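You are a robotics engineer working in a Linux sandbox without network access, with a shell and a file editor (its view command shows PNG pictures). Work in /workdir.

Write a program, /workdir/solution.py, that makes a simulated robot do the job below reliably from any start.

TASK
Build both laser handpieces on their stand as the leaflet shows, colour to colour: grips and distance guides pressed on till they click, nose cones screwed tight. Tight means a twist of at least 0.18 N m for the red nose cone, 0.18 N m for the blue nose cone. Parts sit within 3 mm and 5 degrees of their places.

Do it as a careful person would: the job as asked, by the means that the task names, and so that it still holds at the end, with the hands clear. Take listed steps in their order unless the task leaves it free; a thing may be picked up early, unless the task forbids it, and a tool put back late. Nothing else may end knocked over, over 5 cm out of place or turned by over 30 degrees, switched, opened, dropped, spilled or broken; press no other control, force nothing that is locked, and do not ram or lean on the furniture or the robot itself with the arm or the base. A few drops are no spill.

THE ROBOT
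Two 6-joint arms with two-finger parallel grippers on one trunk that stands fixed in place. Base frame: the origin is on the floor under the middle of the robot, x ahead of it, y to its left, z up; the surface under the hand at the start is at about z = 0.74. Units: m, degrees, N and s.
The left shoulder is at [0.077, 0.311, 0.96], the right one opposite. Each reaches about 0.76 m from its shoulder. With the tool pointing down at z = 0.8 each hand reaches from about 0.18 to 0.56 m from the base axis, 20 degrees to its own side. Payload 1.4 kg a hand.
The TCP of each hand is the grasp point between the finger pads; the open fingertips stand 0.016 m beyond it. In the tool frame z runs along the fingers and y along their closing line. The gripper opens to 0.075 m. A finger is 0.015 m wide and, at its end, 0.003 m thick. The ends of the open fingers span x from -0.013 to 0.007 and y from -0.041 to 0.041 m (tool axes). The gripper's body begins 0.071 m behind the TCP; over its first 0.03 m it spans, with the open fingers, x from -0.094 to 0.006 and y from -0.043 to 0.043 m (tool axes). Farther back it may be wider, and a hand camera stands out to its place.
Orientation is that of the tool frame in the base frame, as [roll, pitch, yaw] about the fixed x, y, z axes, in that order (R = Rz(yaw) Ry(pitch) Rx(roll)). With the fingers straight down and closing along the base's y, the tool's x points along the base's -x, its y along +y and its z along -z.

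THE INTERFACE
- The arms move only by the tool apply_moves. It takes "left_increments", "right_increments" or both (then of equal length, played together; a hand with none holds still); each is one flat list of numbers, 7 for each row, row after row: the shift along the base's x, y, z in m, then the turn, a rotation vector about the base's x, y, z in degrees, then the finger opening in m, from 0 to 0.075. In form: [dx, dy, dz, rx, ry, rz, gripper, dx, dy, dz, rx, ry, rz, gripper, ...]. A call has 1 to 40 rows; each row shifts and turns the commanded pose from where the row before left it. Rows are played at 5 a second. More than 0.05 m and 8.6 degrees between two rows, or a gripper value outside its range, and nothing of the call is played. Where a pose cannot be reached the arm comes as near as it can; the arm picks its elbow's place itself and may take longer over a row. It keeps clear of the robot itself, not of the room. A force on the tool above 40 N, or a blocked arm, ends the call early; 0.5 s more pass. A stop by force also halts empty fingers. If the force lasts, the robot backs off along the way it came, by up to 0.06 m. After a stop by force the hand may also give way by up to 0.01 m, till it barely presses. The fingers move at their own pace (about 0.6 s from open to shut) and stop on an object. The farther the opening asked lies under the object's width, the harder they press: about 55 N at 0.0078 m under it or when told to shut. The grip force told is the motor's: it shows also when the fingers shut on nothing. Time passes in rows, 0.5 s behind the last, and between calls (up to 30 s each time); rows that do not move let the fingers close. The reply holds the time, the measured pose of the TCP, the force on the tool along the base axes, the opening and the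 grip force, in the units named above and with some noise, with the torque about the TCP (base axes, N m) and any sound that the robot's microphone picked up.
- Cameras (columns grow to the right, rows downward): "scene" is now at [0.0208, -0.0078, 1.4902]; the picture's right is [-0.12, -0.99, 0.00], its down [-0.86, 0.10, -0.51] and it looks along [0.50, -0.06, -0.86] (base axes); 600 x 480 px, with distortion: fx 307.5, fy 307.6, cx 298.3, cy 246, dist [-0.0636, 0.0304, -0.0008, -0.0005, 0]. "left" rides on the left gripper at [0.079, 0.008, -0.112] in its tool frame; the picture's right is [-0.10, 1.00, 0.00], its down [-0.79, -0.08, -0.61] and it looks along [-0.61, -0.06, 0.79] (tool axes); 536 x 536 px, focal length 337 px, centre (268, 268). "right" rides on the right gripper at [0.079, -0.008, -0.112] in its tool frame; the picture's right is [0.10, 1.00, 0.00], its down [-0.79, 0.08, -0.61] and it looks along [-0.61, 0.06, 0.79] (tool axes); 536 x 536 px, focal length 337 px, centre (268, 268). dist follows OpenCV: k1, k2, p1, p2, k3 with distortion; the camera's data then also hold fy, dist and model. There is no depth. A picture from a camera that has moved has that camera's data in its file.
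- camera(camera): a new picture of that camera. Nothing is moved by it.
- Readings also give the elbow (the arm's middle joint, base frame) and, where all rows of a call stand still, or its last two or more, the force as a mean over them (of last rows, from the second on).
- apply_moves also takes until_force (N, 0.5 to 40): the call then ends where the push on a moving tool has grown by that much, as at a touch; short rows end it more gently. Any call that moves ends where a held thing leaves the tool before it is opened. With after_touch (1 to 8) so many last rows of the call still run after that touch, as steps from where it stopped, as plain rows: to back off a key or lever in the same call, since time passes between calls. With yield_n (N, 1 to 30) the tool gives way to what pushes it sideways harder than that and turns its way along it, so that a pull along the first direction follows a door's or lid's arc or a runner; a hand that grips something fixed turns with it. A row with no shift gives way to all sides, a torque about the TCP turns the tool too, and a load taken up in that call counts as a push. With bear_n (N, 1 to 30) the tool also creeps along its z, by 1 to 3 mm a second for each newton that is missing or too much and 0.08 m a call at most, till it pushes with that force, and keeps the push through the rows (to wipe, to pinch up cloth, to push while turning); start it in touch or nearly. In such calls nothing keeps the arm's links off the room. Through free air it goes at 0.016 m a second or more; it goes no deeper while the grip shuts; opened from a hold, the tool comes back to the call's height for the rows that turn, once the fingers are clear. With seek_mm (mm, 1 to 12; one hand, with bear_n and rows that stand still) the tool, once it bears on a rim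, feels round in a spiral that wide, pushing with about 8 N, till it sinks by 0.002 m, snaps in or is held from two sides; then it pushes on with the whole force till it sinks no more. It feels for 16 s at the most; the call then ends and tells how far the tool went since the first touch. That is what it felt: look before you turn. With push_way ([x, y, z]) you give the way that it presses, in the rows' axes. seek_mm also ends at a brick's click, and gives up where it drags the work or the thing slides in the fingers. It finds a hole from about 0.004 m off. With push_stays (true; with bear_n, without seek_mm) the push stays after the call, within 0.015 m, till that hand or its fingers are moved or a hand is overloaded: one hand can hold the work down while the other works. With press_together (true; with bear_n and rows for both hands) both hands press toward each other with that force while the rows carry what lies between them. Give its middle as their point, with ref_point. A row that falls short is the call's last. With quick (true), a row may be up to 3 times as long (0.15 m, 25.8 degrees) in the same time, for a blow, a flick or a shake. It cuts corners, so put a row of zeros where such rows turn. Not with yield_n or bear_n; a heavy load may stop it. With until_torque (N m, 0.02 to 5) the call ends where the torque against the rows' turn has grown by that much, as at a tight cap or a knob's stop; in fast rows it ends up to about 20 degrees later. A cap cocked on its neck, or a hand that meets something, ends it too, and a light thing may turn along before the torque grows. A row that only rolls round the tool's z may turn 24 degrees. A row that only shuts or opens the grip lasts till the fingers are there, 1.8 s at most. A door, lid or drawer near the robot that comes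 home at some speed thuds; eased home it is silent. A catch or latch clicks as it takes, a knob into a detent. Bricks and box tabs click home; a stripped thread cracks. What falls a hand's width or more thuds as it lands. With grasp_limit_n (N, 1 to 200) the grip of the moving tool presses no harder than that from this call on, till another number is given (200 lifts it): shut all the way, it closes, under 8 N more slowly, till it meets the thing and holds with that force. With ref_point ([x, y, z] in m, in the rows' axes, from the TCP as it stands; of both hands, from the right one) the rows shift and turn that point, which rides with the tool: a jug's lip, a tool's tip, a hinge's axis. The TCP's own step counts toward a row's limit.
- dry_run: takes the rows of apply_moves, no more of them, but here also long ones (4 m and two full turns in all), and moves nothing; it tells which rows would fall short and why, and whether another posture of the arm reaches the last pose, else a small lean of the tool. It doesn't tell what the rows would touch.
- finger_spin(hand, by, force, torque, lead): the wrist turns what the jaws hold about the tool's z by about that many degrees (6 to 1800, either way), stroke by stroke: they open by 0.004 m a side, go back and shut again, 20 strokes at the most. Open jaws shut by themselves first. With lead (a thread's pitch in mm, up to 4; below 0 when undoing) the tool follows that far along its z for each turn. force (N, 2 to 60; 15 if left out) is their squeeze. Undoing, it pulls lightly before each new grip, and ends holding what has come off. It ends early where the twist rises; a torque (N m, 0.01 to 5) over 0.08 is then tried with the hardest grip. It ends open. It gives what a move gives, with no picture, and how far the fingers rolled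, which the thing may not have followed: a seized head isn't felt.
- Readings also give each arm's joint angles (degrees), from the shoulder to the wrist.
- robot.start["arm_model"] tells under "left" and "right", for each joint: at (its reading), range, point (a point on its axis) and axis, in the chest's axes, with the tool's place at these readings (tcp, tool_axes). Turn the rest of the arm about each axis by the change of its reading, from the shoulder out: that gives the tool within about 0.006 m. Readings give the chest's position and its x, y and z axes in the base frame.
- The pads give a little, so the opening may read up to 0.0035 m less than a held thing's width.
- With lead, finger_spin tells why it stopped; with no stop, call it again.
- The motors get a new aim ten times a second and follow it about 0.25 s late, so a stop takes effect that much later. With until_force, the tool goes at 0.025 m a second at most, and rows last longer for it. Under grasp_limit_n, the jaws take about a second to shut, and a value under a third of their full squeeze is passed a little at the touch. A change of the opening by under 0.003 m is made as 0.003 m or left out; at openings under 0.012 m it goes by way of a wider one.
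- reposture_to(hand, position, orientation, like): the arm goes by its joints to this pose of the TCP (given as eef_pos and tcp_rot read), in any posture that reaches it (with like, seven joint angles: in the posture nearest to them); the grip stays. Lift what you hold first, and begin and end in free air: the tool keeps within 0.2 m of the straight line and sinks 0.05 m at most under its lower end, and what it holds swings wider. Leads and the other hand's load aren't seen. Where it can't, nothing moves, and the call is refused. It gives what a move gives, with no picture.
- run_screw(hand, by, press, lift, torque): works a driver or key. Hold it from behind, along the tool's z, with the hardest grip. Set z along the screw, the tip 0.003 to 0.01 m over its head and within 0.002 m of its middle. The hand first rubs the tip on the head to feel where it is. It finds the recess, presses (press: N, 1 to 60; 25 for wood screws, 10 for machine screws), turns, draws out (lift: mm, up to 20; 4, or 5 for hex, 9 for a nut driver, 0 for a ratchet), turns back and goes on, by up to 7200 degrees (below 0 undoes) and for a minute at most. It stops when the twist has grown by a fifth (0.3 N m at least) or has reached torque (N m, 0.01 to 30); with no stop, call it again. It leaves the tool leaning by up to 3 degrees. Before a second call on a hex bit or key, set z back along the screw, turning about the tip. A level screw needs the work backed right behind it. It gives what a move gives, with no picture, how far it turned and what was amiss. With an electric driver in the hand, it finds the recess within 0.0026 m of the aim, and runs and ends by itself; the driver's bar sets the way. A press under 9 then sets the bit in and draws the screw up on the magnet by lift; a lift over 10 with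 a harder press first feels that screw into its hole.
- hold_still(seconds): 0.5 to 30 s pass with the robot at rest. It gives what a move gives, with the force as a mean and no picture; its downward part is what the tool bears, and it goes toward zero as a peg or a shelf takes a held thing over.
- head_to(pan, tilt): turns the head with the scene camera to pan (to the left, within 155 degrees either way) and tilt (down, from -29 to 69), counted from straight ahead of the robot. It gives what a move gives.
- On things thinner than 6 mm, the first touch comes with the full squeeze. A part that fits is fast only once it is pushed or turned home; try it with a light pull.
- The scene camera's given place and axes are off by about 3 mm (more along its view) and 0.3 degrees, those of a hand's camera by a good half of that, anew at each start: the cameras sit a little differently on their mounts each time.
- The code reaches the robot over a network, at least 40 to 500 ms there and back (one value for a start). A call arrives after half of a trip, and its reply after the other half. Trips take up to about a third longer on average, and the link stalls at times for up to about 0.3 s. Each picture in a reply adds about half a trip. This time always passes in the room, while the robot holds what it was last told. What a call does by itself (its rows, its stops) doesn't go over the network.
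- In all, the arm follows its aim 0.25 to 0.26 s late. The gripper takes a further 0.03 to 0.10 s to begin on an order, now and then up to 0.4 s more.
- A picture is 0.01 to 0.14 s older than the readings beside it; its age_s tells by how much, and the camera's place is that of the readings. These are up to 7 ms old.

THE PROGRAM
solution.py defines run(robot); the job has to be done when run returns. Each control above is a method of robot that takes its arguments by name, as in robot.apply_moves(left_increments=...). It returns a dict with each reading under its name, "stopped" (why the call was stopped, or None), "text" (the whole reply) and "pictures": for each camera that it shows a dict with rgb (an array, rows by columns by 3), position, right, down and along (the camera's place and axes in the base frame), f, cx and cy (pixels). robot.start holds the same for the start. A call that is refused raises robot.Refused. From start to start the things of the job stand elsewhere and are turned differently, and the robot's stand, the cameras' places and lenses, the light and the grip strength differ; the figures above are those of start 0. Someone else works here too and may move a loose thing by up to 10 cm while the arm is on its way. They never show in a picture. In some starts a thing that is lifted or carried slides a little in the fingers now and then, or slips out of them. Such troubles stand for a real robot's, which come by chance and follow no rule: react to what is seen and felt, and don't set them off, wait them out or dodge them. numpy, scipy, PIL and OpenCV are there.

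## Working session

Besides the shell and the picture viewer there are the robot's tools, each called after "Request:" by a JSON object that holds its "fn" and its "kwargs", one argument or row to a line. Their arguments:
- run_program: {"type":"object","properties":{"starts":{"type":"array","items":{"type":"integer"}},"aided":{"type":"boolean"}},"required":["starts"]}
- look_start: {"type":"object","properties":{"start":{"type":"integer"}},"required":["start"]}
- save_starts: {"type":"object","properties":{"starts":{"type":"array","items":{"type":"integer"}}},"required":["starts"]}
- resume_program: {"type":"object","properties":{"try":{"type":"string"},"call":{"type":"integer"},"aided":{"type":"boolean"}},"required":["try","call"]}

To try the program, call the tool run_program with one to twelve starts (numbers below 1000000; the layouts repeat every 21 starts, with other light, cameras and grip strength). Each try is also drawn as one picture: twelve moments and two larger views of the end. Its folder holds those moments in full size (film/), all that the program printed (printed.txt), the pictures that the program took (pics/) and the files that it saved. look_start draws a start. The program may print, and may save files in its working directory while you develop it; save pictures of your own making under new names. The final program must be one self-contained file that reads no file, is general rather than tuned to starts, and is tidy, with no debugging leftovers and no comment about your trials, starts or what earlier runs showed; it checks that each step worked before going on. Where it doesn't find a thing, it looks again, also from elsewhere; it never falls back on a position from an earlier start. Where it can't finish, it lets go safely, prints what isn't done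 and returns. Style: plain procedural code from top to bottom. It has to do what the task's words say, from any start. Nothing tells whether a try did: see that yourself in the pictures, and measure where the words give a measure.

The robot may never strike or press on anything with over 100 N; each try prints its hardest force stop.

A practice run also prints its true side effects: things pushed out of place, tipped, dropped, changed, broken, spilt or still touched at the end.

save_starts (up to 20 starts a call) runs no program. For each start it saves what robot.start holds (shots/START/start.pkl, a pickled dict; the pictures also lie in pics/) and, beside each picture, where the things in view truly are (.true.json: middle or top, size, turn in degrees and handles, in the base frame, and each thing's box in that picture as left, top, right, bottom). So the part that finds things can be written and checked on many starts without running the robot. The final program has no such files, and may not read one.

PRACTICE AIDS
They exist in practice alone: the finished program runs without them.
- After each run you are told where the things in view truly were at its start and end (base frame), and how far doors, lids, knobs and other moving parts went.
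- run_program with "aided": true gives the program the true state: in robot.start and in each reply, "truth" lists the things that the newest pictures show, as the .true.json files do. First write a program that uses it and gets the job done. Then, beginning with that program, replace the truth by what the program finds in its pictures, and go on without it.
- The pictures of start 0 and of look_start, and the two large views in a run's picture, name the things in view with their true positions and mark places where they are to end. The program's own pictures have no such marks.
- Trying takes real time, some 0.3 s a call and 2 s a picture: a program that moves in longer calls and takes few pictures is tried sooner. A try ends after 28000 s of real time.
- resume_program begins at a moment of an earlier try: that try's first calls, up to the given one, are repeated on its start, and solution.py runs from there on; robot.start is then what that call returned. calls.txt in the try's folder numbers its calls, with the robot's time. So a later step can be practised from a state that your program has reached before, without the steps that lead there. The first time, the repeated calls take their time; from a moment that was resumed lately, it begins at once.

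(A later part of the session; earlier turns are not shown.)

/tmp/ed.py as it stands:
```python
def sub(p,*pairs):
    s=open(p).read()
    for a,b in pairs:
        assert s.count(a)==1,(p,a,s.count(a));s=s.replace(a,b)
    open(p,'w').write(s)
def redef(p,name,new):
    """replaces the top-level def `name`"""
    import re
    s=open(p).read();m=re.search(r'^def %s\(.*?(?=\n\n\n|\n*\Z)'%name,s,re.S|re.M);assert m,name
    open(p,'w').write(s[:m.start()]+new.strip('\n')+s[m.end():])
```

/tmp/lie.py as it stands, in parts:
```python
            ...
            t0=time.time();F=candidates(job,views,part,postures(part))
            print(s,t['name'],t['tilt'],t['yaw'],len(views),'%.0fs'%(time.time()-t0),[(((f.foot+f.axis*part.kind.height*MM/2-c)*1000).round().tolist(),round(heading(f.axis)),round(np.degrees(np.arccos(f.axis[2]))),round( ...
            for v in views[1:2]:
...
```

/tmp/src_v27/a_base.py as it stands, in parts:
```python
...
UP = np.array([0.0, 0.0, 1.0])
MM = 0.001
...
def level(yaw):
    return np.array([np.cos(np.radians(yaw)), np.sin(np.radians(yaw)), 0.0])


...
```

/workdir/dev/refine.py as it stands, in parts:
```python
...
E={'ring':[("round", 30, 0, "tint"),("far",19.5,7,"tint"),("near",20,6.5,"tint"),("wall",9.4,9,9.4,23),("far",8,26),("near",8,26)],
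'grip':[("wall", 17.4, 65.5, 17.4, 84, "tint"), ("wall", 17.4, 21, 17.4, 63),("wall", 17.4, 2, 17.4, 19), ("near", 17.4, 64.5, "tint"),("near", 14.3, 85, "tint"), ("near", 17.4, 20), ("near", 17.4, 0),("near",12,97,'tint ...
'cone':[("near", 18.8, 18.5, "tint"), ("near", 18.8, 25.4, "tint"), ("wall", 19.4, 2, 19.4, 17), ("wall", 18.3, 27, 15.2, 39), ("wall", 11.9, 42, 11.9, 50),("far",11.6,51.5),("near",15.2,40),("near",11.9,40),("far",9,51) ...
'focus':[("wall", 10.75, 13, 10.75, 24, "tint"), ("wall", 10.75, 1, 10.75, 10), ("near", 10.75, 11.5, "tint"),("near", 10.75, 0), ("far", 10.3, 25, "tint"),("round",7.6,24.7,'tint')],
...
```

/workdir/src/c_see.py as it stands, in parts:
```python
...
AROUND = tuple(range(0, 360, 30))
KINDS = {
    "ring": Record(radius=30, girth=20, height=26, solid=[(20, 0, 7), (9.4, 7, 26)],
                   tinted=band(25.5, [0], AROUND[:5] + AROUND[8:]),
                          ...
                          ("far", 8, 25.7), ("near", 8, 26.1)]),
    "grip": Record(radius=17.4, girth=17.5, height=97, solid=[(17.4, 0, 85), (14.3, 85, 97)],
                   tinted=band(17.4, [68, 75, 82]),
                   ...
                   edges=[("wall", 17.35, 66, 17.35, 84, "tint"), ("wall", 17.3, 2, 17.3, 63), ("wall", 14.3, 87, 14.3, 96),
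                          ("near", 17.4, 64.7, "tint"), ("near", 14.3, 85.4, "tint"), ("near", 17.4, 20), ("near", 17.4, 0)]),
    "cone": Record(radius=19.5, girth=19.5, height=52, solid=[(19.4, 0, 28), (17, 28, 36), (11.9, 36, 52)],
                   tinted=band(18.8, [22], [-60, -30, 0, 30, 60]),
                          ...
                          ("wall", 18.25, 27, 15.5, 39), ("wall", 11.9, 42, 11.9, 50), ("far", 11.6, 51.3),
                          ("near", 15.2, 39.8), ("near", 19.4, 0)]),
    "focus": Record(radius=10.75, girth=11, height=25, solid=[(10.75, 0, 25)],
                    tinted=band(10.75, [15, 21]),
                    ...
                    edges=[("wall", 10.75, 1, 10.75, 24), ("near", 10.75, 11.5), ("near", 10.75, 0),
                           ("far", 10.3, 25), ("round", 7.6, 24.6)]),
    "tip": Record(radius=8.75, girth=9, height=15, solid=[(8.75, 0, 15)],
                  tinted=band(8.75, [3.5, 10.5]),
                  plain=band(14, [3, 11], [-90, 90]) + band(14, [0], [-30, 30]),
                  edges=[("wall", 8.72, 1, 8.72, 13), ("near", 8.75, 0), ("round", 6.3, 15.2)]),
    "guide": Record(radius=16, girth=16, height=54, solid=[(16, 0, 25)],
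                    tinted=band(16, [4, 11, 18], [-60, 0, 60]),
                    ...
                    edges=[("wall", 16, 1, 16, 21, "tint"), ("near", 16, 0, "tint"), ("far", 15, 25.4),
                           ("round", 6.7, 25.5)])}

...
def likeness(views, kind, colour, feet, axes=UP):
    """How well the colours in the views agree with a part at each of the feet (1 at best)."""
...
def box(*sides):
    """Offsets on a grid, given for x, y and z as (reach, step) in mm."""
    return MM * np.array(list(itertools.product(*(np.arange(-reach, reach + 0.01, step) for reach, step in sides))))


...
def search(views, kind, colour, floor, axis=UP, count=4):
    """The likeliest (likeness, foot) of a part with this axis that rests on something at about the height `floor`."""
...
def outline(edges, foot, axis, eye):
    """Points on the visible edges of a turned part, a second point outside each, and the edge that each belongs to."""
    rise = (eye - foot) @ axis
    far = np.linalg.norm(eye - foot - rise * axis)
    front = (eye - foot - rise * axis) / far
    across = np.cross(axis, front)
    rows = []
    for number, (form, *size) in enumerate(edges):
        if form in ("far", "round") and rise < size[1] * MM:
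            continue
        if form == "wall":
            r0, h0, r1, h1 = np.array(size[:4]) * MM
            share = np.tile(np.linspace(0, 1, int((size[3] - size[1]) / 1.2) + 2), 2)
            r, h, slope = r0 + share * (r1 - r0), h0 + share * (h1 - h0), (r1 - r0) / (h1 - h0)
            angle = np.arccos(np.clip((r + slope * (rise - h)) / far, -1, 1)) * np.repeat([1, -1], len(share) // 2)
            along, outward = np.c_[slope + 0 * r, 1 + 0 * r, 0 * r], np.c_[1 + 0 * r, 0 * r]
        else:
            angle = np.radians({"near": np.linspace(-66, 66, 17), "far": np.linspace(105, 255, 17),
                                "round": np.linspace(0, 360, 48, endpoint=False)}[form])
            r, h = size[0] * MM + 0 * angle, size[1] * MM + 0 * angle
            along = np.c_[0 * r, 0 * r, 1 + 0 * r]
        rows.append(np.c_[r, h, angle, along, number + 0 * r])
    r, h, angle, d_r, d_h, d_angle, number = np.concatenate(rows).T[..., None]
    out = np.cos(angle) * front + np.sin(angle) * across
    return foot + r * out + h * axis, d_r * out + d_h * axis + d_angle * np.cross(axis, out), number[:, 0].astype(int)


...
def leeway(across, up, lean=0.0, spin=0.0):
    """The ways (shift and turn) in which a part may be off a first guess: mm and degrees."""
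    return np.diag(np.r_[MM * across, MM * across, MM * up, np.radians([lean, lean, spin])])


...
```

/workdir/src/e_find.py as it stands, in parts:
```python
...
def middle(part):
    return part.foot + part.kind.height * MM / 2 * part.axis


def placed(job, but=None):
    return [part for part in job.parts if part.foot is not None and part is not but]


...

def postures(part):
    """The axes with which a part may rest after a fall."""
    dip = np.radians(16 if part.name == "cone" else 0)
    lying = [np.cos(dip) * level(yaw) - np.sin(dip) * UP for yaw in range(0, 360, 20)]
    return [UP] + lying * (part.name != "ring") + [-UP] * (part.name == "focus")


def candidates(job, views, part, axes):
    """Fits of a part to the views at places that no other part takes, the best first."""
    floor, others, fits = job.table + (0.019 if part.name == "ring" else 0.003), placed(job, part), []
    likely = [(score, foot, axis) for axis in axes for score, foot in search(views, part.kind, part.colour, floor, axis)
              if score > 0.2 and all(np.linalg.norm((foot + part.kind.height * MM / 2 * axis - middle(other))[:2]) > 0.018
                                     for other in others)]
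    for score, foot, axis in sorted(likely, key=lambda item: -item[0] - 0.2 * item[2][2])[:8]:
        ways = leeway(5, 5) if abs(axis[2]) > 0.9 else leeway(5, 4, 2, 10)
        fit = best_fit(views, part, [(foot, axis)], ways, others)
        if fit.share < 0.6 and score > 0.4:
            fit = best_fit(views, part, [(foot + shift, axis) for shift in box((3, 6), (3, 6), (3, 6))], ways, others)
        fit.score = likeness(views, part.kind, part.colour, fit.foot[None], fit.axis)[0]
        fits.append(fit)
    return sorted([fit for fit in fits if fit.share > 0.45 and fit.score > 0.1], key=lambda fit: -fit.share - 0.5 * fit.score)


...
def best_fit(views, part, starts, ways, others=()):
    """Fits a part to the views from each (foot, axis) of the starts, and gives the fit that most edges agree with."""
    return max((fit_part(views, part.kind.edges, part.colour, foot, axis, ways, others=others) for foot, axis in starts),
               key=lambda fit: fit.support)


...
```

View /tmp/m.png

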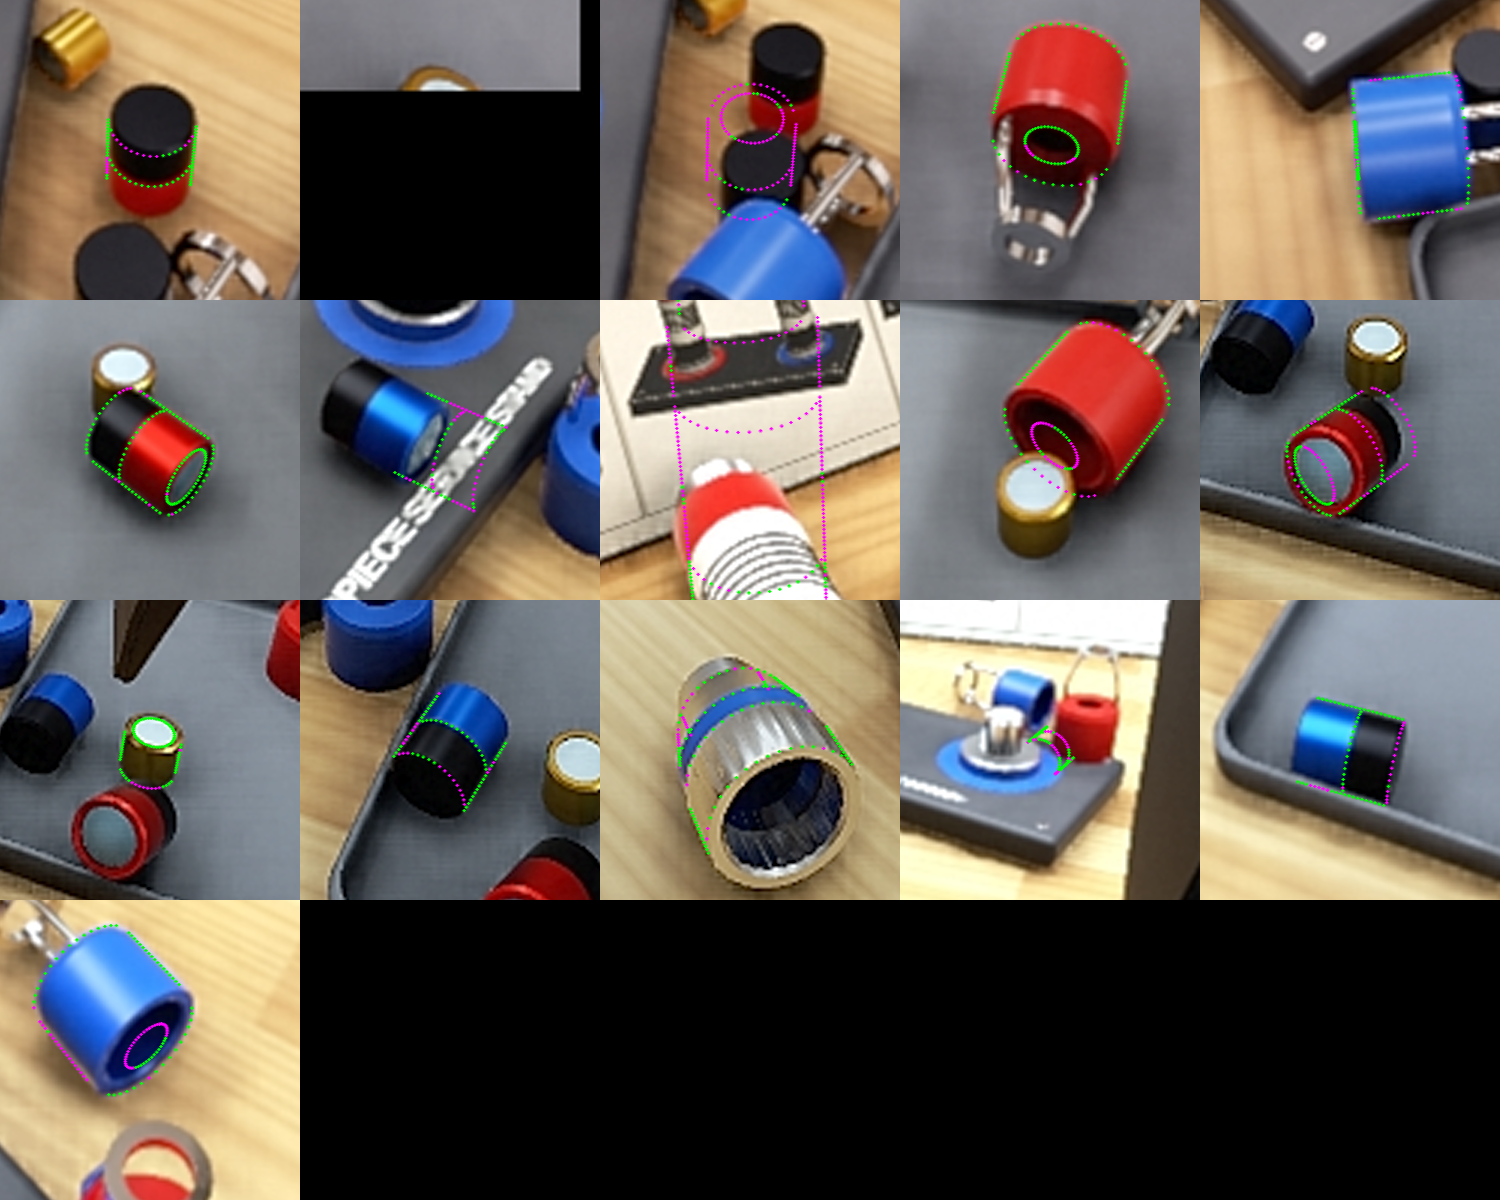

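```bash
cd /workdir && python3 - <<'E'
exec(open('/tmp/ed.py').read())
C='/workdir/src/c_see.py';E_='/workdir/src/e_find.py'
sub(C,
('''("near", 17.4, 20), ("near", 17.4, 0)]),''','''("near", 17.4, 20), ("near", 17.4, 0),
                          ("under", 17, 0)]),'''),
('''("near", 15.2, 39.8), ("near", 19.4, 0)]),''','''("near", 15.2, 39.8), ("near", 19.4, 0), ("under", 19.2, 0), ("under", 14.8, 0)]),'''),
('''("round", 7.6, 24.6)]),''','''("round", 7.6, 24.6), ("under", 10.6, 0)]),'''),
('''("round", 6.3, 15.2)]),''','''("round", 6.3, 15.2), ("under", 8.6, 0)]),'''),
('''("round", 6.7, 25.5)])}''','''("round", 6.7, 25.5), ("under", 15.8, 0, "tint"), ("under", 12.2, 0)])}'''),
('''        if form in ("far", "round") and rise < size[1] * MM:
''','''        if form in (("far", "round") if rise < size[1] * MM else ("under",)):
'''),
('''            angle = np.radians({"near": np.linspace(-66, 66, 17), "far": np.linspace(105, 255, 17),
                                "round": np.linspace(0, 360, 48, endpoint=False)}[form])
''','''            angle = np.radians(ARCS[form])
'''),
('''KINDS = {''','''ARCS = {"near": np.linspace(-66, 66, 17), "far": np.linspace(105, 255, 17),
        "round": np.arange(0, 360, 7.5), "under": np.arange(0, 360, 10)}
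KINDS = {'''))
redef(E_,'postures','''
def postures(job, part, fallen):
    """The floor heights and axes with which a part may rest: upright, or after a fall also otherwise and on the stand."""
    if part.name == "ring" or not fallen:
        return [(job.table + (0.019 if part.name == "ring" else 0.003), UP)]
    dip = np.radians(16 if part.name == "cone" else 0)
    lying = [np.cos(dip) * level(yaw) - np.sin(dip) * UP for yaw in range(0, 360, 20)]
    return list(itertools.product(job.table + np.array([0.003, 0.019]), [UP] + lying + [-UP] * (part.name == "focus")))
''')
redef(E_,'candidates','''
def candidates(job, views, part, fallen):
    """Fits of a part to the views at places that no other part takes, the best first."""
    others, likely, fits = placed(job, part), [], []
    for floor, axis in postures(job, part, fallen):
        for score, foot in search(views, part.kind, part.colour, floor, axis):
            centre = foot + part.kind.hub * MM * axis
            free = all(np.linalg.norm((centre - middle(other))[:2]) > (0.032 if other.mounted else 0.016) for other in others)
            likely += [(score, foot, axis)] * bool(free and score > 0.2)
    for score, foot, axis in sorted(likely, key=lambda item: -item[0] - 0.3 * abs(item[2][2]))[:16]:
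        ways = leeway(5, 5) if abs(axis[2]) > 0.9 else leeway(5, 4, 3, 10)
        fit = best_fit(views, part, [(foot, axis)], ways, others)
        if fit.share < 0.6 and score > 0.4:
            fit = best_fit(views, part, [(foot + shift, axis) for shift in box((3, 6), (3, 6), (3, 6))], ways, others)
        fit.score = likeness(views, part.kind, part.colour, fit.foot[None], fit.axis)[0]
        fit.middle = fit.foot + part.kind.hub * MM * fit.axis
        fits += [fit] * bool(fit.score > (0.1 if fit.axis[2] > 0.9 else 0.3))
    return sorted(fits, key=lambda fit: -fit.share ** 2 * (1 + fit.score) * fit.support ** 0.5)
''')
sub(E_,('part.foot + part.kind.height * MM / 2 * part.axis','part.foot + part.kind.hub * MM * part.axis'))
s=open(C).read()
for a,h in (('height=26,',13),('height=97,',48),('height=52,',15),('height=25,',12.5),('height=15,',7.5),('height=54,',12)):
    assert s.count(a)==1;s=s.replace(a,a+f' hub={h},')
open(C,'w').write(s)
s=open('/tmp/lie.py').read().replace('postures(part)','True').replace("round(f.score,2))","round(float(f.score),2),int(f.support))").replace('F[:3]','F[:1]+[f for f in F if f.axis@F[0].axis<0.7][:1]').replace("F=candidates(job,views,part,True)","F=[f for f in candidates(job,views,part,True) if np.linalg.norm(f.middle-c)<0.05]")
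open('/tmp/lie.py','w').write(s)
E
python3 /tmp/lie.py
```

```text
112 red focus lens 180 2.0 3 2s [([-4.0, -6.0, 3.0], 0, 180, 0.76, 0.91, 254)]
112 tip lens 90 78.0 3 2s [([-3.0, -6.0, 3.0], 171, 87, 0.62, 0.88, 166), ([-2.0, -6.0, 1.0], -19, 92, 0.49, 0.33, 119)]
112 blue focus lens 180 150.0 3 2s [([-47.0, -10.0, 9.0], -40, 87, 0.19, 0.4, 70), ([-30.0, -24.0, -1.0], 0, 0, 0.15, 0.32, 64)]
112 red distance guide 90 -91.0 3 2s [([-5.0, -6.0, 2.0], 179, 89, 0.82, 0.91, 291), ([14.0, -7.0, 23.0], 0, 0, 0.27, 0.61, 96)]
112 blue distance guide 90 84.0 4 3s [([-32.0, -2.0, 2.0], 173, 90, 0.59, 0.6, 239), ([-4.0, -6.0, 3.0], -7, 90, 0.56, 0.38, 240)]
113 red focus lens 90 154.0 3 2s [([5.0, -3.0, -1.0], -117, 89, 0.9, 0.91, 356), ([-0.0, -14.0, -2.0], 61, 90, 0.54, 0.91, 197)]
113 blue focus lens 90 177.0 3 3s [([5.0, -4.0, -1.0], -92, 90, 0.73, 0.75, 286), ([6.0, -13.0, -2.0], 102, 82, 0.48, 0.66, 176)]
113 red handpiece grip 90 -100.0 3 3s [([7.0, -4.0, -4.0], -15, 85, 0.4, 0.72, 311)]
113 red distance guide 90 64.0 3 3s [([-22.0, 10.0, -1.0], 153, 91, 0.6, 0.9, 213), ([-17.0, -10.0, -2.0], -139, 90, 0.3, 0.44, 106)]
114 red focus lens 63 -94.0 3 3s [([-7.0, -0.0, 3.0], 159, 72, 0.62, 0.82, 260), ([-14.0, 1.0, 2.0], -14, 85, 0.49, 0.43, 164)]
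114 tip lens 90 -15.0 3 2s [([-7.0, 1.0, 1.0], -105, 91, 0.88, 0.61, 225), ([-4.0, -0.0, -3.0], 82, 83, 0.65, 0.56, 158)]
114 blue focus lens 90 -99.0 3 3s [([-7.0, 2.0, 2.0], -9, 92, 0.65, 0.88, 216), ([6.0, 1.0, 0.0], 166, 98, 0.45, 0.78, 190)]
114 blue nose cone 106 153.0 3 3s [([-9.0, 2.0, 2.0], 67, 104, 0.75, 0.74, 471), ([-6.0, -6.0, 11.0], -122, 101, 0.35, 0.5, 159)]
115 red focus lens 90 173.0 2 1s [([1.0, -2.0, 4.0], 0, 0, 0.17, 0.34, 48)]
115 blue focus lens 90 -175.0 3 2s [([-1.0, -2.0, -0.0], 96, 90, 0.73, 0.89, 267), ([-3.0, 11.0, 1.0], -83, 95, 0.57, 0.88, 225)]
115 blue distance guide 90 -20.0 3 3s [([-10.0, -27.0, -0.0], -112, 89, 0.54, 0.68, 192), ([-14.0, -8.0, -9.0], 162, 93, 0.42, 0.55, 149)]
```

```bash
cd /workdir && wc -l src/*.py dev/*.py && cat src/a_base.py src/b_move.py
```

```text
  279 src/a_base.py
  119 src/b_move.py
  214 src/c_see.py
   86 src/d_plan.py
  178 src/e_find.py
  303 src/f_work.py
   38 dev/anchor.py
   99 dev/anchor2.py
   81 dev/ba.py
    4 dev/build.py
   18 dev/cases.py
   44 dev/exp.py
   13 dev/full.py
   44 dev/kin.py
   14 dev/lay.py
   52 dev/lib.py
   17 dev/mont.py
   47 dev/refine.py
 1650 total
import itertools
from types import SimpleNamespace as Record

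import cv2
import numpy as np
from scipy.spatial.transform import Rotation

HANDS = ("left", "right")
SIDE = {"left": 1, "right": -1}
OTHER = {"left": "right", "right": "left"}
UP = np.array([0.0, 0.0, 1.0])
MM = 0.001
OPEN = 0.075
JOINTS = [0, 1, 3, 4, 5, 6]                                # the third reading is a dummy


# ---------------------------------------------------------------- geometry

def unit(v):
    return v / np.linalg.norm(v, axis=-1, keepdims=True)


def turn(vector):
    """Rotation matrix of a rotation vector (radians)."""
    return cv2.Rodrigues(np.asarray(vector, float))[0]


def turn_of(matrix):
    return Rotation.from_matrix(matrix).as_rotvec()


def tool_axes(yaw, pitch):
    """Fingers that close level, head for `yaw` and are raised by `pitch` from straight down (degrees)."""
    return turn(np.radians(yaw) * UP) @ turn([0, -np.radians(pitch), 0]) @ np.diag([-1.0, 1.0, -1.0])


def heading(v):
    return np.degrees(np.arctan2(v[1], v[0]))


def level(yaw):
    return np.array([np.cos(np.radians(yaw)), np.sin(np.radians(yaw)), 0.0])


# ---------------------------------------------------------------- arm model

PLAY = np.radians([0.15, 0.0, 0.0, 0.0, 0.06, 0.04])       # gear play of the joints that gravity does not load
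STICK = np.radians([0.38, 0.55, 0.50, 0.55, 0.45, 0.35])   # how far a motor stays behind its command
SAG = np.radians([0.0, 0.025, 0.07, 0.21, 0.6, 0.0])       # bend per N m of weight
DROOP = np.radians([0.0, 0.52, 0.43, 0.35, 0.0, -0.23])    # bend under the arm's usual weight
STIFFNESS = np.array([80.0, 80.0, 80.0, 20.0, 20.0, 20.0])  # N m per radian between command and motor
LINK_KG = np.array([1.47, 0.98, 0.47, 0.4, 0.7])


def make_arm(start, hand):
    model = start["arm_model"][hand]
    chest = np.array(start["chest position"])
    arm = Record(hand=hand, at=np.radians(model["at"])[JOINTS], range=np.radians(model["range"])[JOINTS],
                 points=np.array(model["point"])[JOINTS] + chest, axes=unit(np.array(model["axis"])[JOINTS]),
                 tcp=np.array(model["tcp"]) + chest,
                 tool=Rotation.from_matrix(np.array(model["tool_axes"]).T).as_matrix(),
                 offset=np.zeros(6), base=np.zeros(6), mount=np.zeros(6),
                 play=np.zeros(6), way=np.ones(6), grip=OPEN, width=OPEN, held=None)
    arm.range[2, 0] = np.radians(25)                       # a nearly straight elbow can't be steered finely
    arm.q = arm.command = read_joints(arm, start)
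    arm.home = np.radians([0, 40, 100, 30, 90, 0])
    position, axes = forward(arm, arm.q)[:2]
    picture = start["pictures"][hand]
    arm.eye = axes.T @ (picture["position"] - position)
    arm.eye_axes = axes.T @ picture_axes(picture)
    return arm


def picture_axes(picture):
    return Rotation.from_matrix(np.array([picture["right"], picture["down"], picture["along"]]).T).as_matrix()


def forward(arm, q):
    """Tool position and axes, Jacobian and joint points at the joint angles q."""
    rotation, shift, points, axes = np.eye(3), np.zeros(3), [], []
    for point, axis, angle in zip(arm.points, arm.axes, q - arm.at):
        points.append(rotation @ point + shift)
        axes.append(rotation @ axis)
        step = turn(axes[-1] * angle)
        rotation, shift = step @ rotation, step @ (shift - points[-1]) + points[-1]
    position, points, axes = rotation @ arm.tcp + shift, np.array(points), np.array(axes)
    return position, rotation @ arm.tool, np.vstack([np.cross(axes, position - points).T, axes.T]), points


def inverse(arm, position, axes, q):
    """Joint angles near q for a tool pose, and how far they miss it."""
    weight = np.array([1, 1, 1, 0.2, 0.2, 0.2])
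    for _ in range(40):
        p, r, jacobian, _ = forward(arm, q)
        miss = weight * np.r_[position - p, turn_of(axes @ r.T)]
        if np.linalg.norm(miss) < 1e-6:
            break
        jacobian = weight[:, None] * jacobian
        step = np.linalg.solve(jacobian.T @ jacobian + 1e-5 * np.eye(6), jacobian.T @ miss)
        q = q + step * min(1, 0.3 / np.abs(step).max())
    return q, np.linalg.norm(miss)


def read_joints(arm, reply):
    """Motor angles from the rounded joint and pose readings together."""
    q = np.radians(reply[arm.hand + "_joint angles"])[JOINTS]
    axes = Rotation.from_euler("xyz", reply[arm.hand + "_tcp_rot"], degrees=True).as_matrix()
    p, r, jacobian, _ = forward(arm, q)
    weight = np.array([10, 10, 10, 1, 1, 1])
    miss = weight * np.r_[reply[arm.hand + "_eef_pos"] - p, turn_of(axes @ r.T)]
    jacobian = weight[:, None] * jacobian
    return q + np.linalg.solve(jacobian.T @ jacobian + np.eye(6), jacobian.T @ miss)


def bend(arm, q):
    """What the links truly stand at beyond the motor angles q: zero offsets and sag."""
    position, _, jacobian, points = forward(arm, q)
    masses = np.array([(points[1] + points[2]) / 2, (points[2] + points[3]) / 2, (points[3] + points[4]) / 2,
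                       points[5], (points[5] + position) / 2])
    torque = [jacobian[3:, j] @ np.cross(LINK_KG[max(j - 1, 0):] @ (masses[max(j - 1, 0):] - points[j]), -9.81 * UP)
              for j in range(6)]
    return arm.offset + DROOP + SAG * (np.array(torque) - [0, 7.4, 5.8, 0.8, 0, 0])


def seat(arm):
    """How the arm's foot truly sits: a rotation and a shift from the model's frame into the room."""
    rotation = turn(arm.base[3:] + np.radians([0, -0.8, 0]))
    return rotation, arm.points[0] - rotation @ arm.points[0] + arm.base[:3] + [3 * MM, 0, 1.5 * MM]


def true_pose(arm, q, play):
    position, axes, jacobian, _ = forward(arm, q + bend(arm, q) + play)
    rotation, shift = seat(arm)
    return rotation @ position + shift, rotation @ axes, jacobian


def tool_pose(arm):
    """Where the tool truly is."""
    return true_pose(arm, arm.q, arm.play)[:2]


def motors_for(arm, position, axes, q=None):
    """Motor angles that truly bring the tool to a pose, and the least room (degrees) left to a joint's end."""
    rotation, shift = seat(arm)
    q, miss = inverse(arm, rotation.T @ (position - shift), rotation.T @ axes, arm.q if q is None else q)
    q = q - bend(arm, q - arm.offset - DROOP)
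    room = np.degrees(np.minimum(q - arm.range[:, 0], arm.range[:, 1] - q) * [1, 1, 0.4, 1, 1, 1]).min()
    return q, (room if miss < 1e-4 else -90.0)


def place_view(arm, view, extra=0.0):
    """Sets the true place and axes of a hand camera's view from the motor angles that it was taken at."""
    view.tool, view.tool_axes, view.jacobian = true_pose(arm, view.q, view.play + extra)
    view.eye = view.tool + view.tool_axes @ (arm.eye + arm.mount[:3])
    view.axes = view.tool_axes @ turn(arm.mount[3:]) @ arm.eye_axes


def make_view(arm, picture):
    view = Record(hand=arm.hand, rgb=picture["rgb"], f=picture["f"], play=arm.play.copy(), grip=arm.width,
                  centre=np.array([picture["cx"], picture["cy"]]) - 0.5)
    axes = picture_axes(picture) @ arm.eye_axes.T
    view.q = inverse(arm, picture["position"] - axes @ arm.eye, axes, arm.q)[0]
    place_view(arm, view)
    return view


def project(view, points):
    local = (points - view.eye) @ view.axes
    return view.centre + view.f * local[..., :2] / np.maximum(local[..., 2:], 0.01)


def camera_rays(view, pixels):
    pixels = np.asarray(pixels, float)
    return unit(np.concatenate([(pixels - view.centre) / view.f, np.ones(pixels.shape[:-1] + (1,))], -1))


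# ---------------------------------------------------------------- calibration

FINGER = [[(7.5, 0, 16), (-3, 0, 16), (7.5, 3, 16), (-3, 3, 16), (8.5, 4, 0), (-40, 0, -26), (10, 0, -26), (10, 12, -26)],
          [(-40, 0, -26), (10, 0, -26), (10, 12, -26), (-62, 0, -43), (13, 0, -62), (13, 24, -56), (13, 24, -66), (-62, 24, -60)],
          [(-62, 0, -43), (-92, 0, -50), (-92, 0, -66), (13, 0, -62), (13, 24, -66), (-92, 24, -60)]]
FINGERTIP = np.array([6.0, 38.6, 12.8]) * MM
BODY = [(x, y, z) for x in (-94, 8) for y in (-43, 43) for z in (-64, -92)]


def hand_mask(view):
    """The pixels that the view's own hand covers."""
    mask = np.zeros(view.rgb.shape[:2], np.uint8)
    pieces = [BODY] + [(np.array(piece) + [0, view.grip / 2 / MM, 0]) * [1, side, 1] for piece in FINGER for side in (1, -1)]
    for piece in pieces:
        pixels = project(view, view.tool + MM * np.array(piece) @ view.tool_axes.T)
        cv2.fillConvexPoly(mask, cv2.convexHull(np.int32(np.round(pixels))), 1)
    return cv2.dilate(mask, np.ones((3, 3), np.uint8)) > 0


def find_fingertips(views):
    """The rays (camera axes) to the ends of the two open fingers, from their outline against many backgrounds."""
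    view, rays = views[0], []
    grey = np.percentile([cv2.cvtColor(v.rgb, cv2.COLOR_RGB2GRAY) for v in views], 80, axis=0).astype(np.float32)
    for side in (1, -1):
        guess = project(view, view.tool + view.tool_axes @ (FINGERTIP * [1, side, 1]))
        grid = guess + np.stack(np.meshgrid(np.arange(-24, 24, 0.2), np.arange(-16, 32, 0.2)), -1)
        patch = cv2.remap(grey, grid.astype(np.float32), None, cv2.INTER_LINEAR)
        dark = np.uint8(patch < 0.6 * np.percentile(patch, 10) + 0.4 * np.percentile(patch, 75))
        _, labels, sizes, _ = cv2.connectedComponentsWithStats(cv2.morphologyEx(dark, cv2.MORPH_OPEN, np.ones((15, 15))))
        finger = grid[labels == 1 + sizes[1:, cv2.CC_STAT_AREA].argmax()]
        rays.append(camera_rays(view, finger[np.argsort(finger[:, 1])[:1500]].mean(0)))
    return np.array(rays)


def match_views(views):
    """Pairs of rays (camera axes) that show the same spot of the room in two views."""
    sift, found = cv2.SIFT_create(1200, contrastThreshold=0.02), []
    for view in views:
        free = cv2.erode(np.uint8(~hand_mask(view)), np.ones((11, 11), np.uint8))
        spots, marks = sift.detectAndCompute(cv2.cvtColor(view.rgb, cv2.COLOR_RGB2GRAY), free)
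        found.append((camera_rays(view, np.reshape([s.pt for s in spots], (-1, 2))),
                      unit(np.sqrt(marks)) if spots else np.zeros((0, 128))))
    pairs = []
    for (i, (rays_i, marks_i)), (j, (rays_j, marks_j)) in itertools.combinations(enumerate(found), 2):
        if min(len(marks_i), len(marks_j)) < 10:
            continue
        distance = np.sqrt(np.maximum(2 - 2 * marks_i @ marks_j.T, 0))
        best, two = distance.argmin(1), np.partition(distance, 1, axis=1)[:, :2]
        good = np.flatnonzero((two[:, 0] < 0.75 * two[:, 1]) & (distance.argmin(0)[best] == np.arange(len(best))))
        if len(good) >= 12:
            pairs += [np.r_[i, j, rays_i[k], rays_j[best[k]]] for k in good[np.argsort(two[good, 0])[:120]]]
    pairs = np.array(pairs).reshape(-1, 8)
    return pairs[:, 0].astype(int), pairs[:, 1].astype(int), pairs[:, 2:5], pairs[:, 5:]


def ray_miss(eye_a, a, eye_b, b):
    """The angles by which pairs of rays miss each other."""
    base = eye_b - eye_a
    return np.sum(base * np.cross(a, b), 1) / np.sqrt(np.sum(np.cross(base, a) ** 2 + np.cross(base, b) ** 2, 1) + 1e-9)


def calibrate(arms, views):
    """Finds the joints' zero offsets and the seats of arms and cameras at which all views agree.

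    Returns for each view how many of its matches agree."""
    first, second, rays_a, rays_b = match_views(views)
    each = np.r_[np.radians([0.5, 0.35, 0.3, 2.2, 1.6, 1.6]), [2 * MM, 1.2 * MM, 2.5 * MM], np.radians([0.12] * 3),
                 [9 * MM, 2.5 * MM, 1.7 * MM], np.radians([0.12, 0.3, 0.01])]
    spread = np.r_[each, each, np.radians([0.03] * 6 * len(views))]
    x = np.zeros(len(spread))
    normal, pull = np.diag(spread ** -2), np.zeros(len(x))
    for at, arm in zip((6, 24), arms.values()):
        tips = find_fingertips([view for view in views if view.hand == arm.hand]) @ arm.eye_axes.T
        for ray, way in zip(tips, FINGERTIP * [[1, 1, 1], [1, -1, 1]] - arm.eye):
            across = np.cross(ray, np.eye(3))
            slope = np.c_[across, across @ np.cross(way, np.eye(3))] / (0.1 * MM)
            normal[at:at + 6, at:at + 6] += slope.T @ slope
            pull[at:at + 6] += slope.T @ across @ way / (0.1 * MM)
    for tolerance in np.r_[np.geomspace(30, 0.6, 24), [0.6] * 6] / views[0].f:
        chain = np.zeros((len(views), 6, len(x)))
        for k, view in enumerate(views):
            arm, at, own = arms[view.hand], 18 * HANDS.index(view.hand), 36 + 6 * k
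            arm.offset, arm.mount, arm.base = x[at:at + 18].copy().reshape(3, 6)
            place_view(arm, view, x[own:own + 6])
            moved = view.jacobian.copy()
            moved[:3] += np.cross(moved[3:].T, view.eye - view.tool).T
            chain[k, :, at:at + 6] = chain[k, :, own:own + 6] = moved
            chain[k, :3, at + 6:at + 9] = chain[k, 3:, at + 9:at + 12] = view.tool_axes
            chain[k, :, at + 12:at + 18] = np.eye(6)
            chain[k, :3, at + 15:at + 18] = np.cross(np.eye(3), view.eye - arm.points[0]).T
        eyes, axes = np.array([v.eye for v in views]), np.array([v.axes for v in views])
        state = [eyes[first], np.einsum("nij,nj->ni", axes[first], rays_a),
                 eyes[second], np.einsum("nij,nj->ni", axes[second], rays_b)]
        miss, slopes = ray_miss(*state), []
        for slot, nudge in itertools.product(range(4), 1e-6 * np.eye(3)):
            nudged = list(state)
            nudged[slot] = state[slot] + (np.cross(nudge, state[slot]) if slot % 2 else nudge)
            slopes.append((ray_miss(*nudged) - miss) / 1e-6)
        jacobian = np.einsum("kn,nkx->nx", slopes[:6], chain[first]) + np.einsum("kn,nkx->nx", slopes[6:], chain[second])
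        weighted = jacobian.T / (1 + (miss / tolerance) ** 2) ** 2 / tolerance ** 2
        x -= np.linalg.solve(weighted @ jacobian + normal, weighted @ miss + normal @ x - pull)
    agree = np.abs(miss) < 1.5 * tolerance
    return np.bincount(np.r_[first[agree], second[agree]], minlength=len(views))


# ---------------------------------------------------------------- moving

def take_in(job, reply):
    """Keeps the arms' state in step with a reply."""
    job.reply = reply
    job.clicks += any(line.startswith("heard") and ("snap" in line or "click" in line) for line in reply["text"].split("\n"))
    for arm in job.arms.values():
        q = read_joints(arm, reply)
        arm.moved, arm.q = q - arm.q, q
        arm.width = reply[arm.hand + "_grip_width"]
        arm.play = np.clip(arm.play - arm.moved, -PLAY, PLAY)
    return reply


def send(job, arm, commands, pace=0.035, rest=0, **options):
    """Leads the motors' command through the given joint angles, by `pace` metres a row at most."""
    rows, (p0, r0) = [], forward(arm, arm.command)[:2]
    for command in commands:
        p1, r1 = forward(arm, command)[:2]
        shift, spin = p1 - p0, np.degrees(turn_of(r1 @ r0.T))
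        count = int(max(np.linalg.norm(shift) / pace, np.linalg.norm(spin) / 7)) + 1
        rows += [np.r_[shift / count, spin / count, arm.grip]] * count
        p0, r0 = p1, r1
    rows += [np.r_[np.zeros(6), arm.grip]] * rest
    arm.command = commands[-1]
    for first in range(0, len(rows), 40):
        flat = [float(value) for row in rows[first:first + 40] for value in row]
        reply = take_in(job, job.robot.apply_moves(**{arm.hand + "_increments": flat}, **options))
        if reply["stopped"] or "out of reach" in reply["text"]:
            arm.command = arm.q if reply["stopped"] else np.clip(arm.command, arm.q - STICK, arm.q + STICK)
            return False
    return True


def follow(job, arm, way, force=0.0, **options):
    """Takes the motors through the joint angles of `way`, leading them by their friction and by a downward force."""
    commands = []
    for before, q in zip([arm.q] + way, way):
        arm.way = np.where(np.abs(q - before) > np.radians(0.1), np.sign(q - before), arm.way)
        commands.append(q + arm.way * STICK + lead_for(arm, q, -force * UP))
    return send(job, arm, commands, rest=1, **options)


def reach_for(arm, position, axes, q):
    """Motor angles for a pose, with the fingers raised as far as the arm needs. Also gives these axes and the room."""
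    for raised in range(0, 41, 4):
        tilted = axes @ turn([0, -np.radians(raised), 0])
        found, room = motors_for(arm, position, tilted, q)
        if room > 3:
            break
    return found, tilted, room


def between(start, start_axes, end, end_axes, step):
    """Tool poses on the straight way between two, at most `step` metres and 7 degrees apart."""
    swing = turn_of(end_axes @ start_axes.T)
    count = int(max(np.linalg.norm(end - start) / step, np.degrees(np.linalg.norm(swing)) / 6.5)) + 1
    return [(start + share * (end - start), turn(share * swing) @ start_axes) for share in np.arange(1, count + 1) / count]


def move(job, arm, position, axes, step=0.008):
    """One straight move of the tool through free air."""
    way = [arm.q]
    for pose in between(*tool_pose(arm), position, axes, step):
        q, _, room = reach_for(arm, *pose, way[-1])
        way += [q] * bool(room > 0)
    return len(way) > 1 and follow(job, arm, way[1:])


def nudge(job, arm, own, goal, axes, depth=1.0):
    """One small step that brings the point `own` (tool frame) toward `goal`.

    Friction makes a joint that turns back imprecise, so the step prefers joints that keep their way."""
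    position, now, jacobian = true_pose(arm, arm.q, arm.play)
    jacobian[:3] += np.cross(jacobian[3:].T, now @ own).T
    weight = np.array([1, 1, depth, 0.05, 0.05, 0.015])
    miss, jacobian = weight * np.r_[goal - position - now @ own, turn_of(axes @ now.T)], weight[:, None] * jacobian
    options = []
    for free in itertools.product((0, 1), repeat=6):
        part = jacobian * free
        step = np.linalg.solve(part.T @ part + 2e-4 * np.eye(6), part.T @ miss)
        options.append((np.sum((part @ step - miss) ** 2) + MM ** 2 * np.sum(step * arm.way < 0), step))
    step = min(options, key=lambda option: option[0])[1]
    back = step * arm.way < 0
    arm.way = np.where(back, -arm.way, arm.way)
    lead = (arm.command - arm.q) * arm.way
    extra = np.where(back, np.maximum(0.4 * STICK - lead, 0), 0) + (step != 0) * (PLAY + arm.play * arm.way)
    return send(job, arm, [arm.command + 0.85 * step + arm.way * extra], 0.01, rest=1)


def off_goal(arm, own, goal):
    position, axes = tool_pose(arm)
    return position + axes @ own - goal


def settle(job, arm, own, goal, axes, within):
    """Nudges till the point `own` stands at the goal. Tells whether it does."""
    for _ in range(8):
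        if np.linalg.norm(off_goal(arm, own, goal)) < within:
            return True
        nudge(job, arm, own, goal, axes)
    return np.linalg.norm(off_goal(arm, own, goal)) < 2 * within


def lead_for(arm, q, force):
    """How far the command has to lead the soft joints so that the fingertips push with a force."""
    _, axes, jacobian, _ = forward(arm, q)
    return (jacobian[:3].T + np.cross(jacobian[3:].T, axes @ PAD)) @ force / STIFFNESS


def set_grip(job, arm, opening, **options):
    arm.grip = opening
    return send(job, arm, [arm.command], rest=1, **options)


def look(job, arm):
    return prepare(make_view(arm, job.robot.camera(camera=arm.hand)["pictures"][arm.hand]))
```

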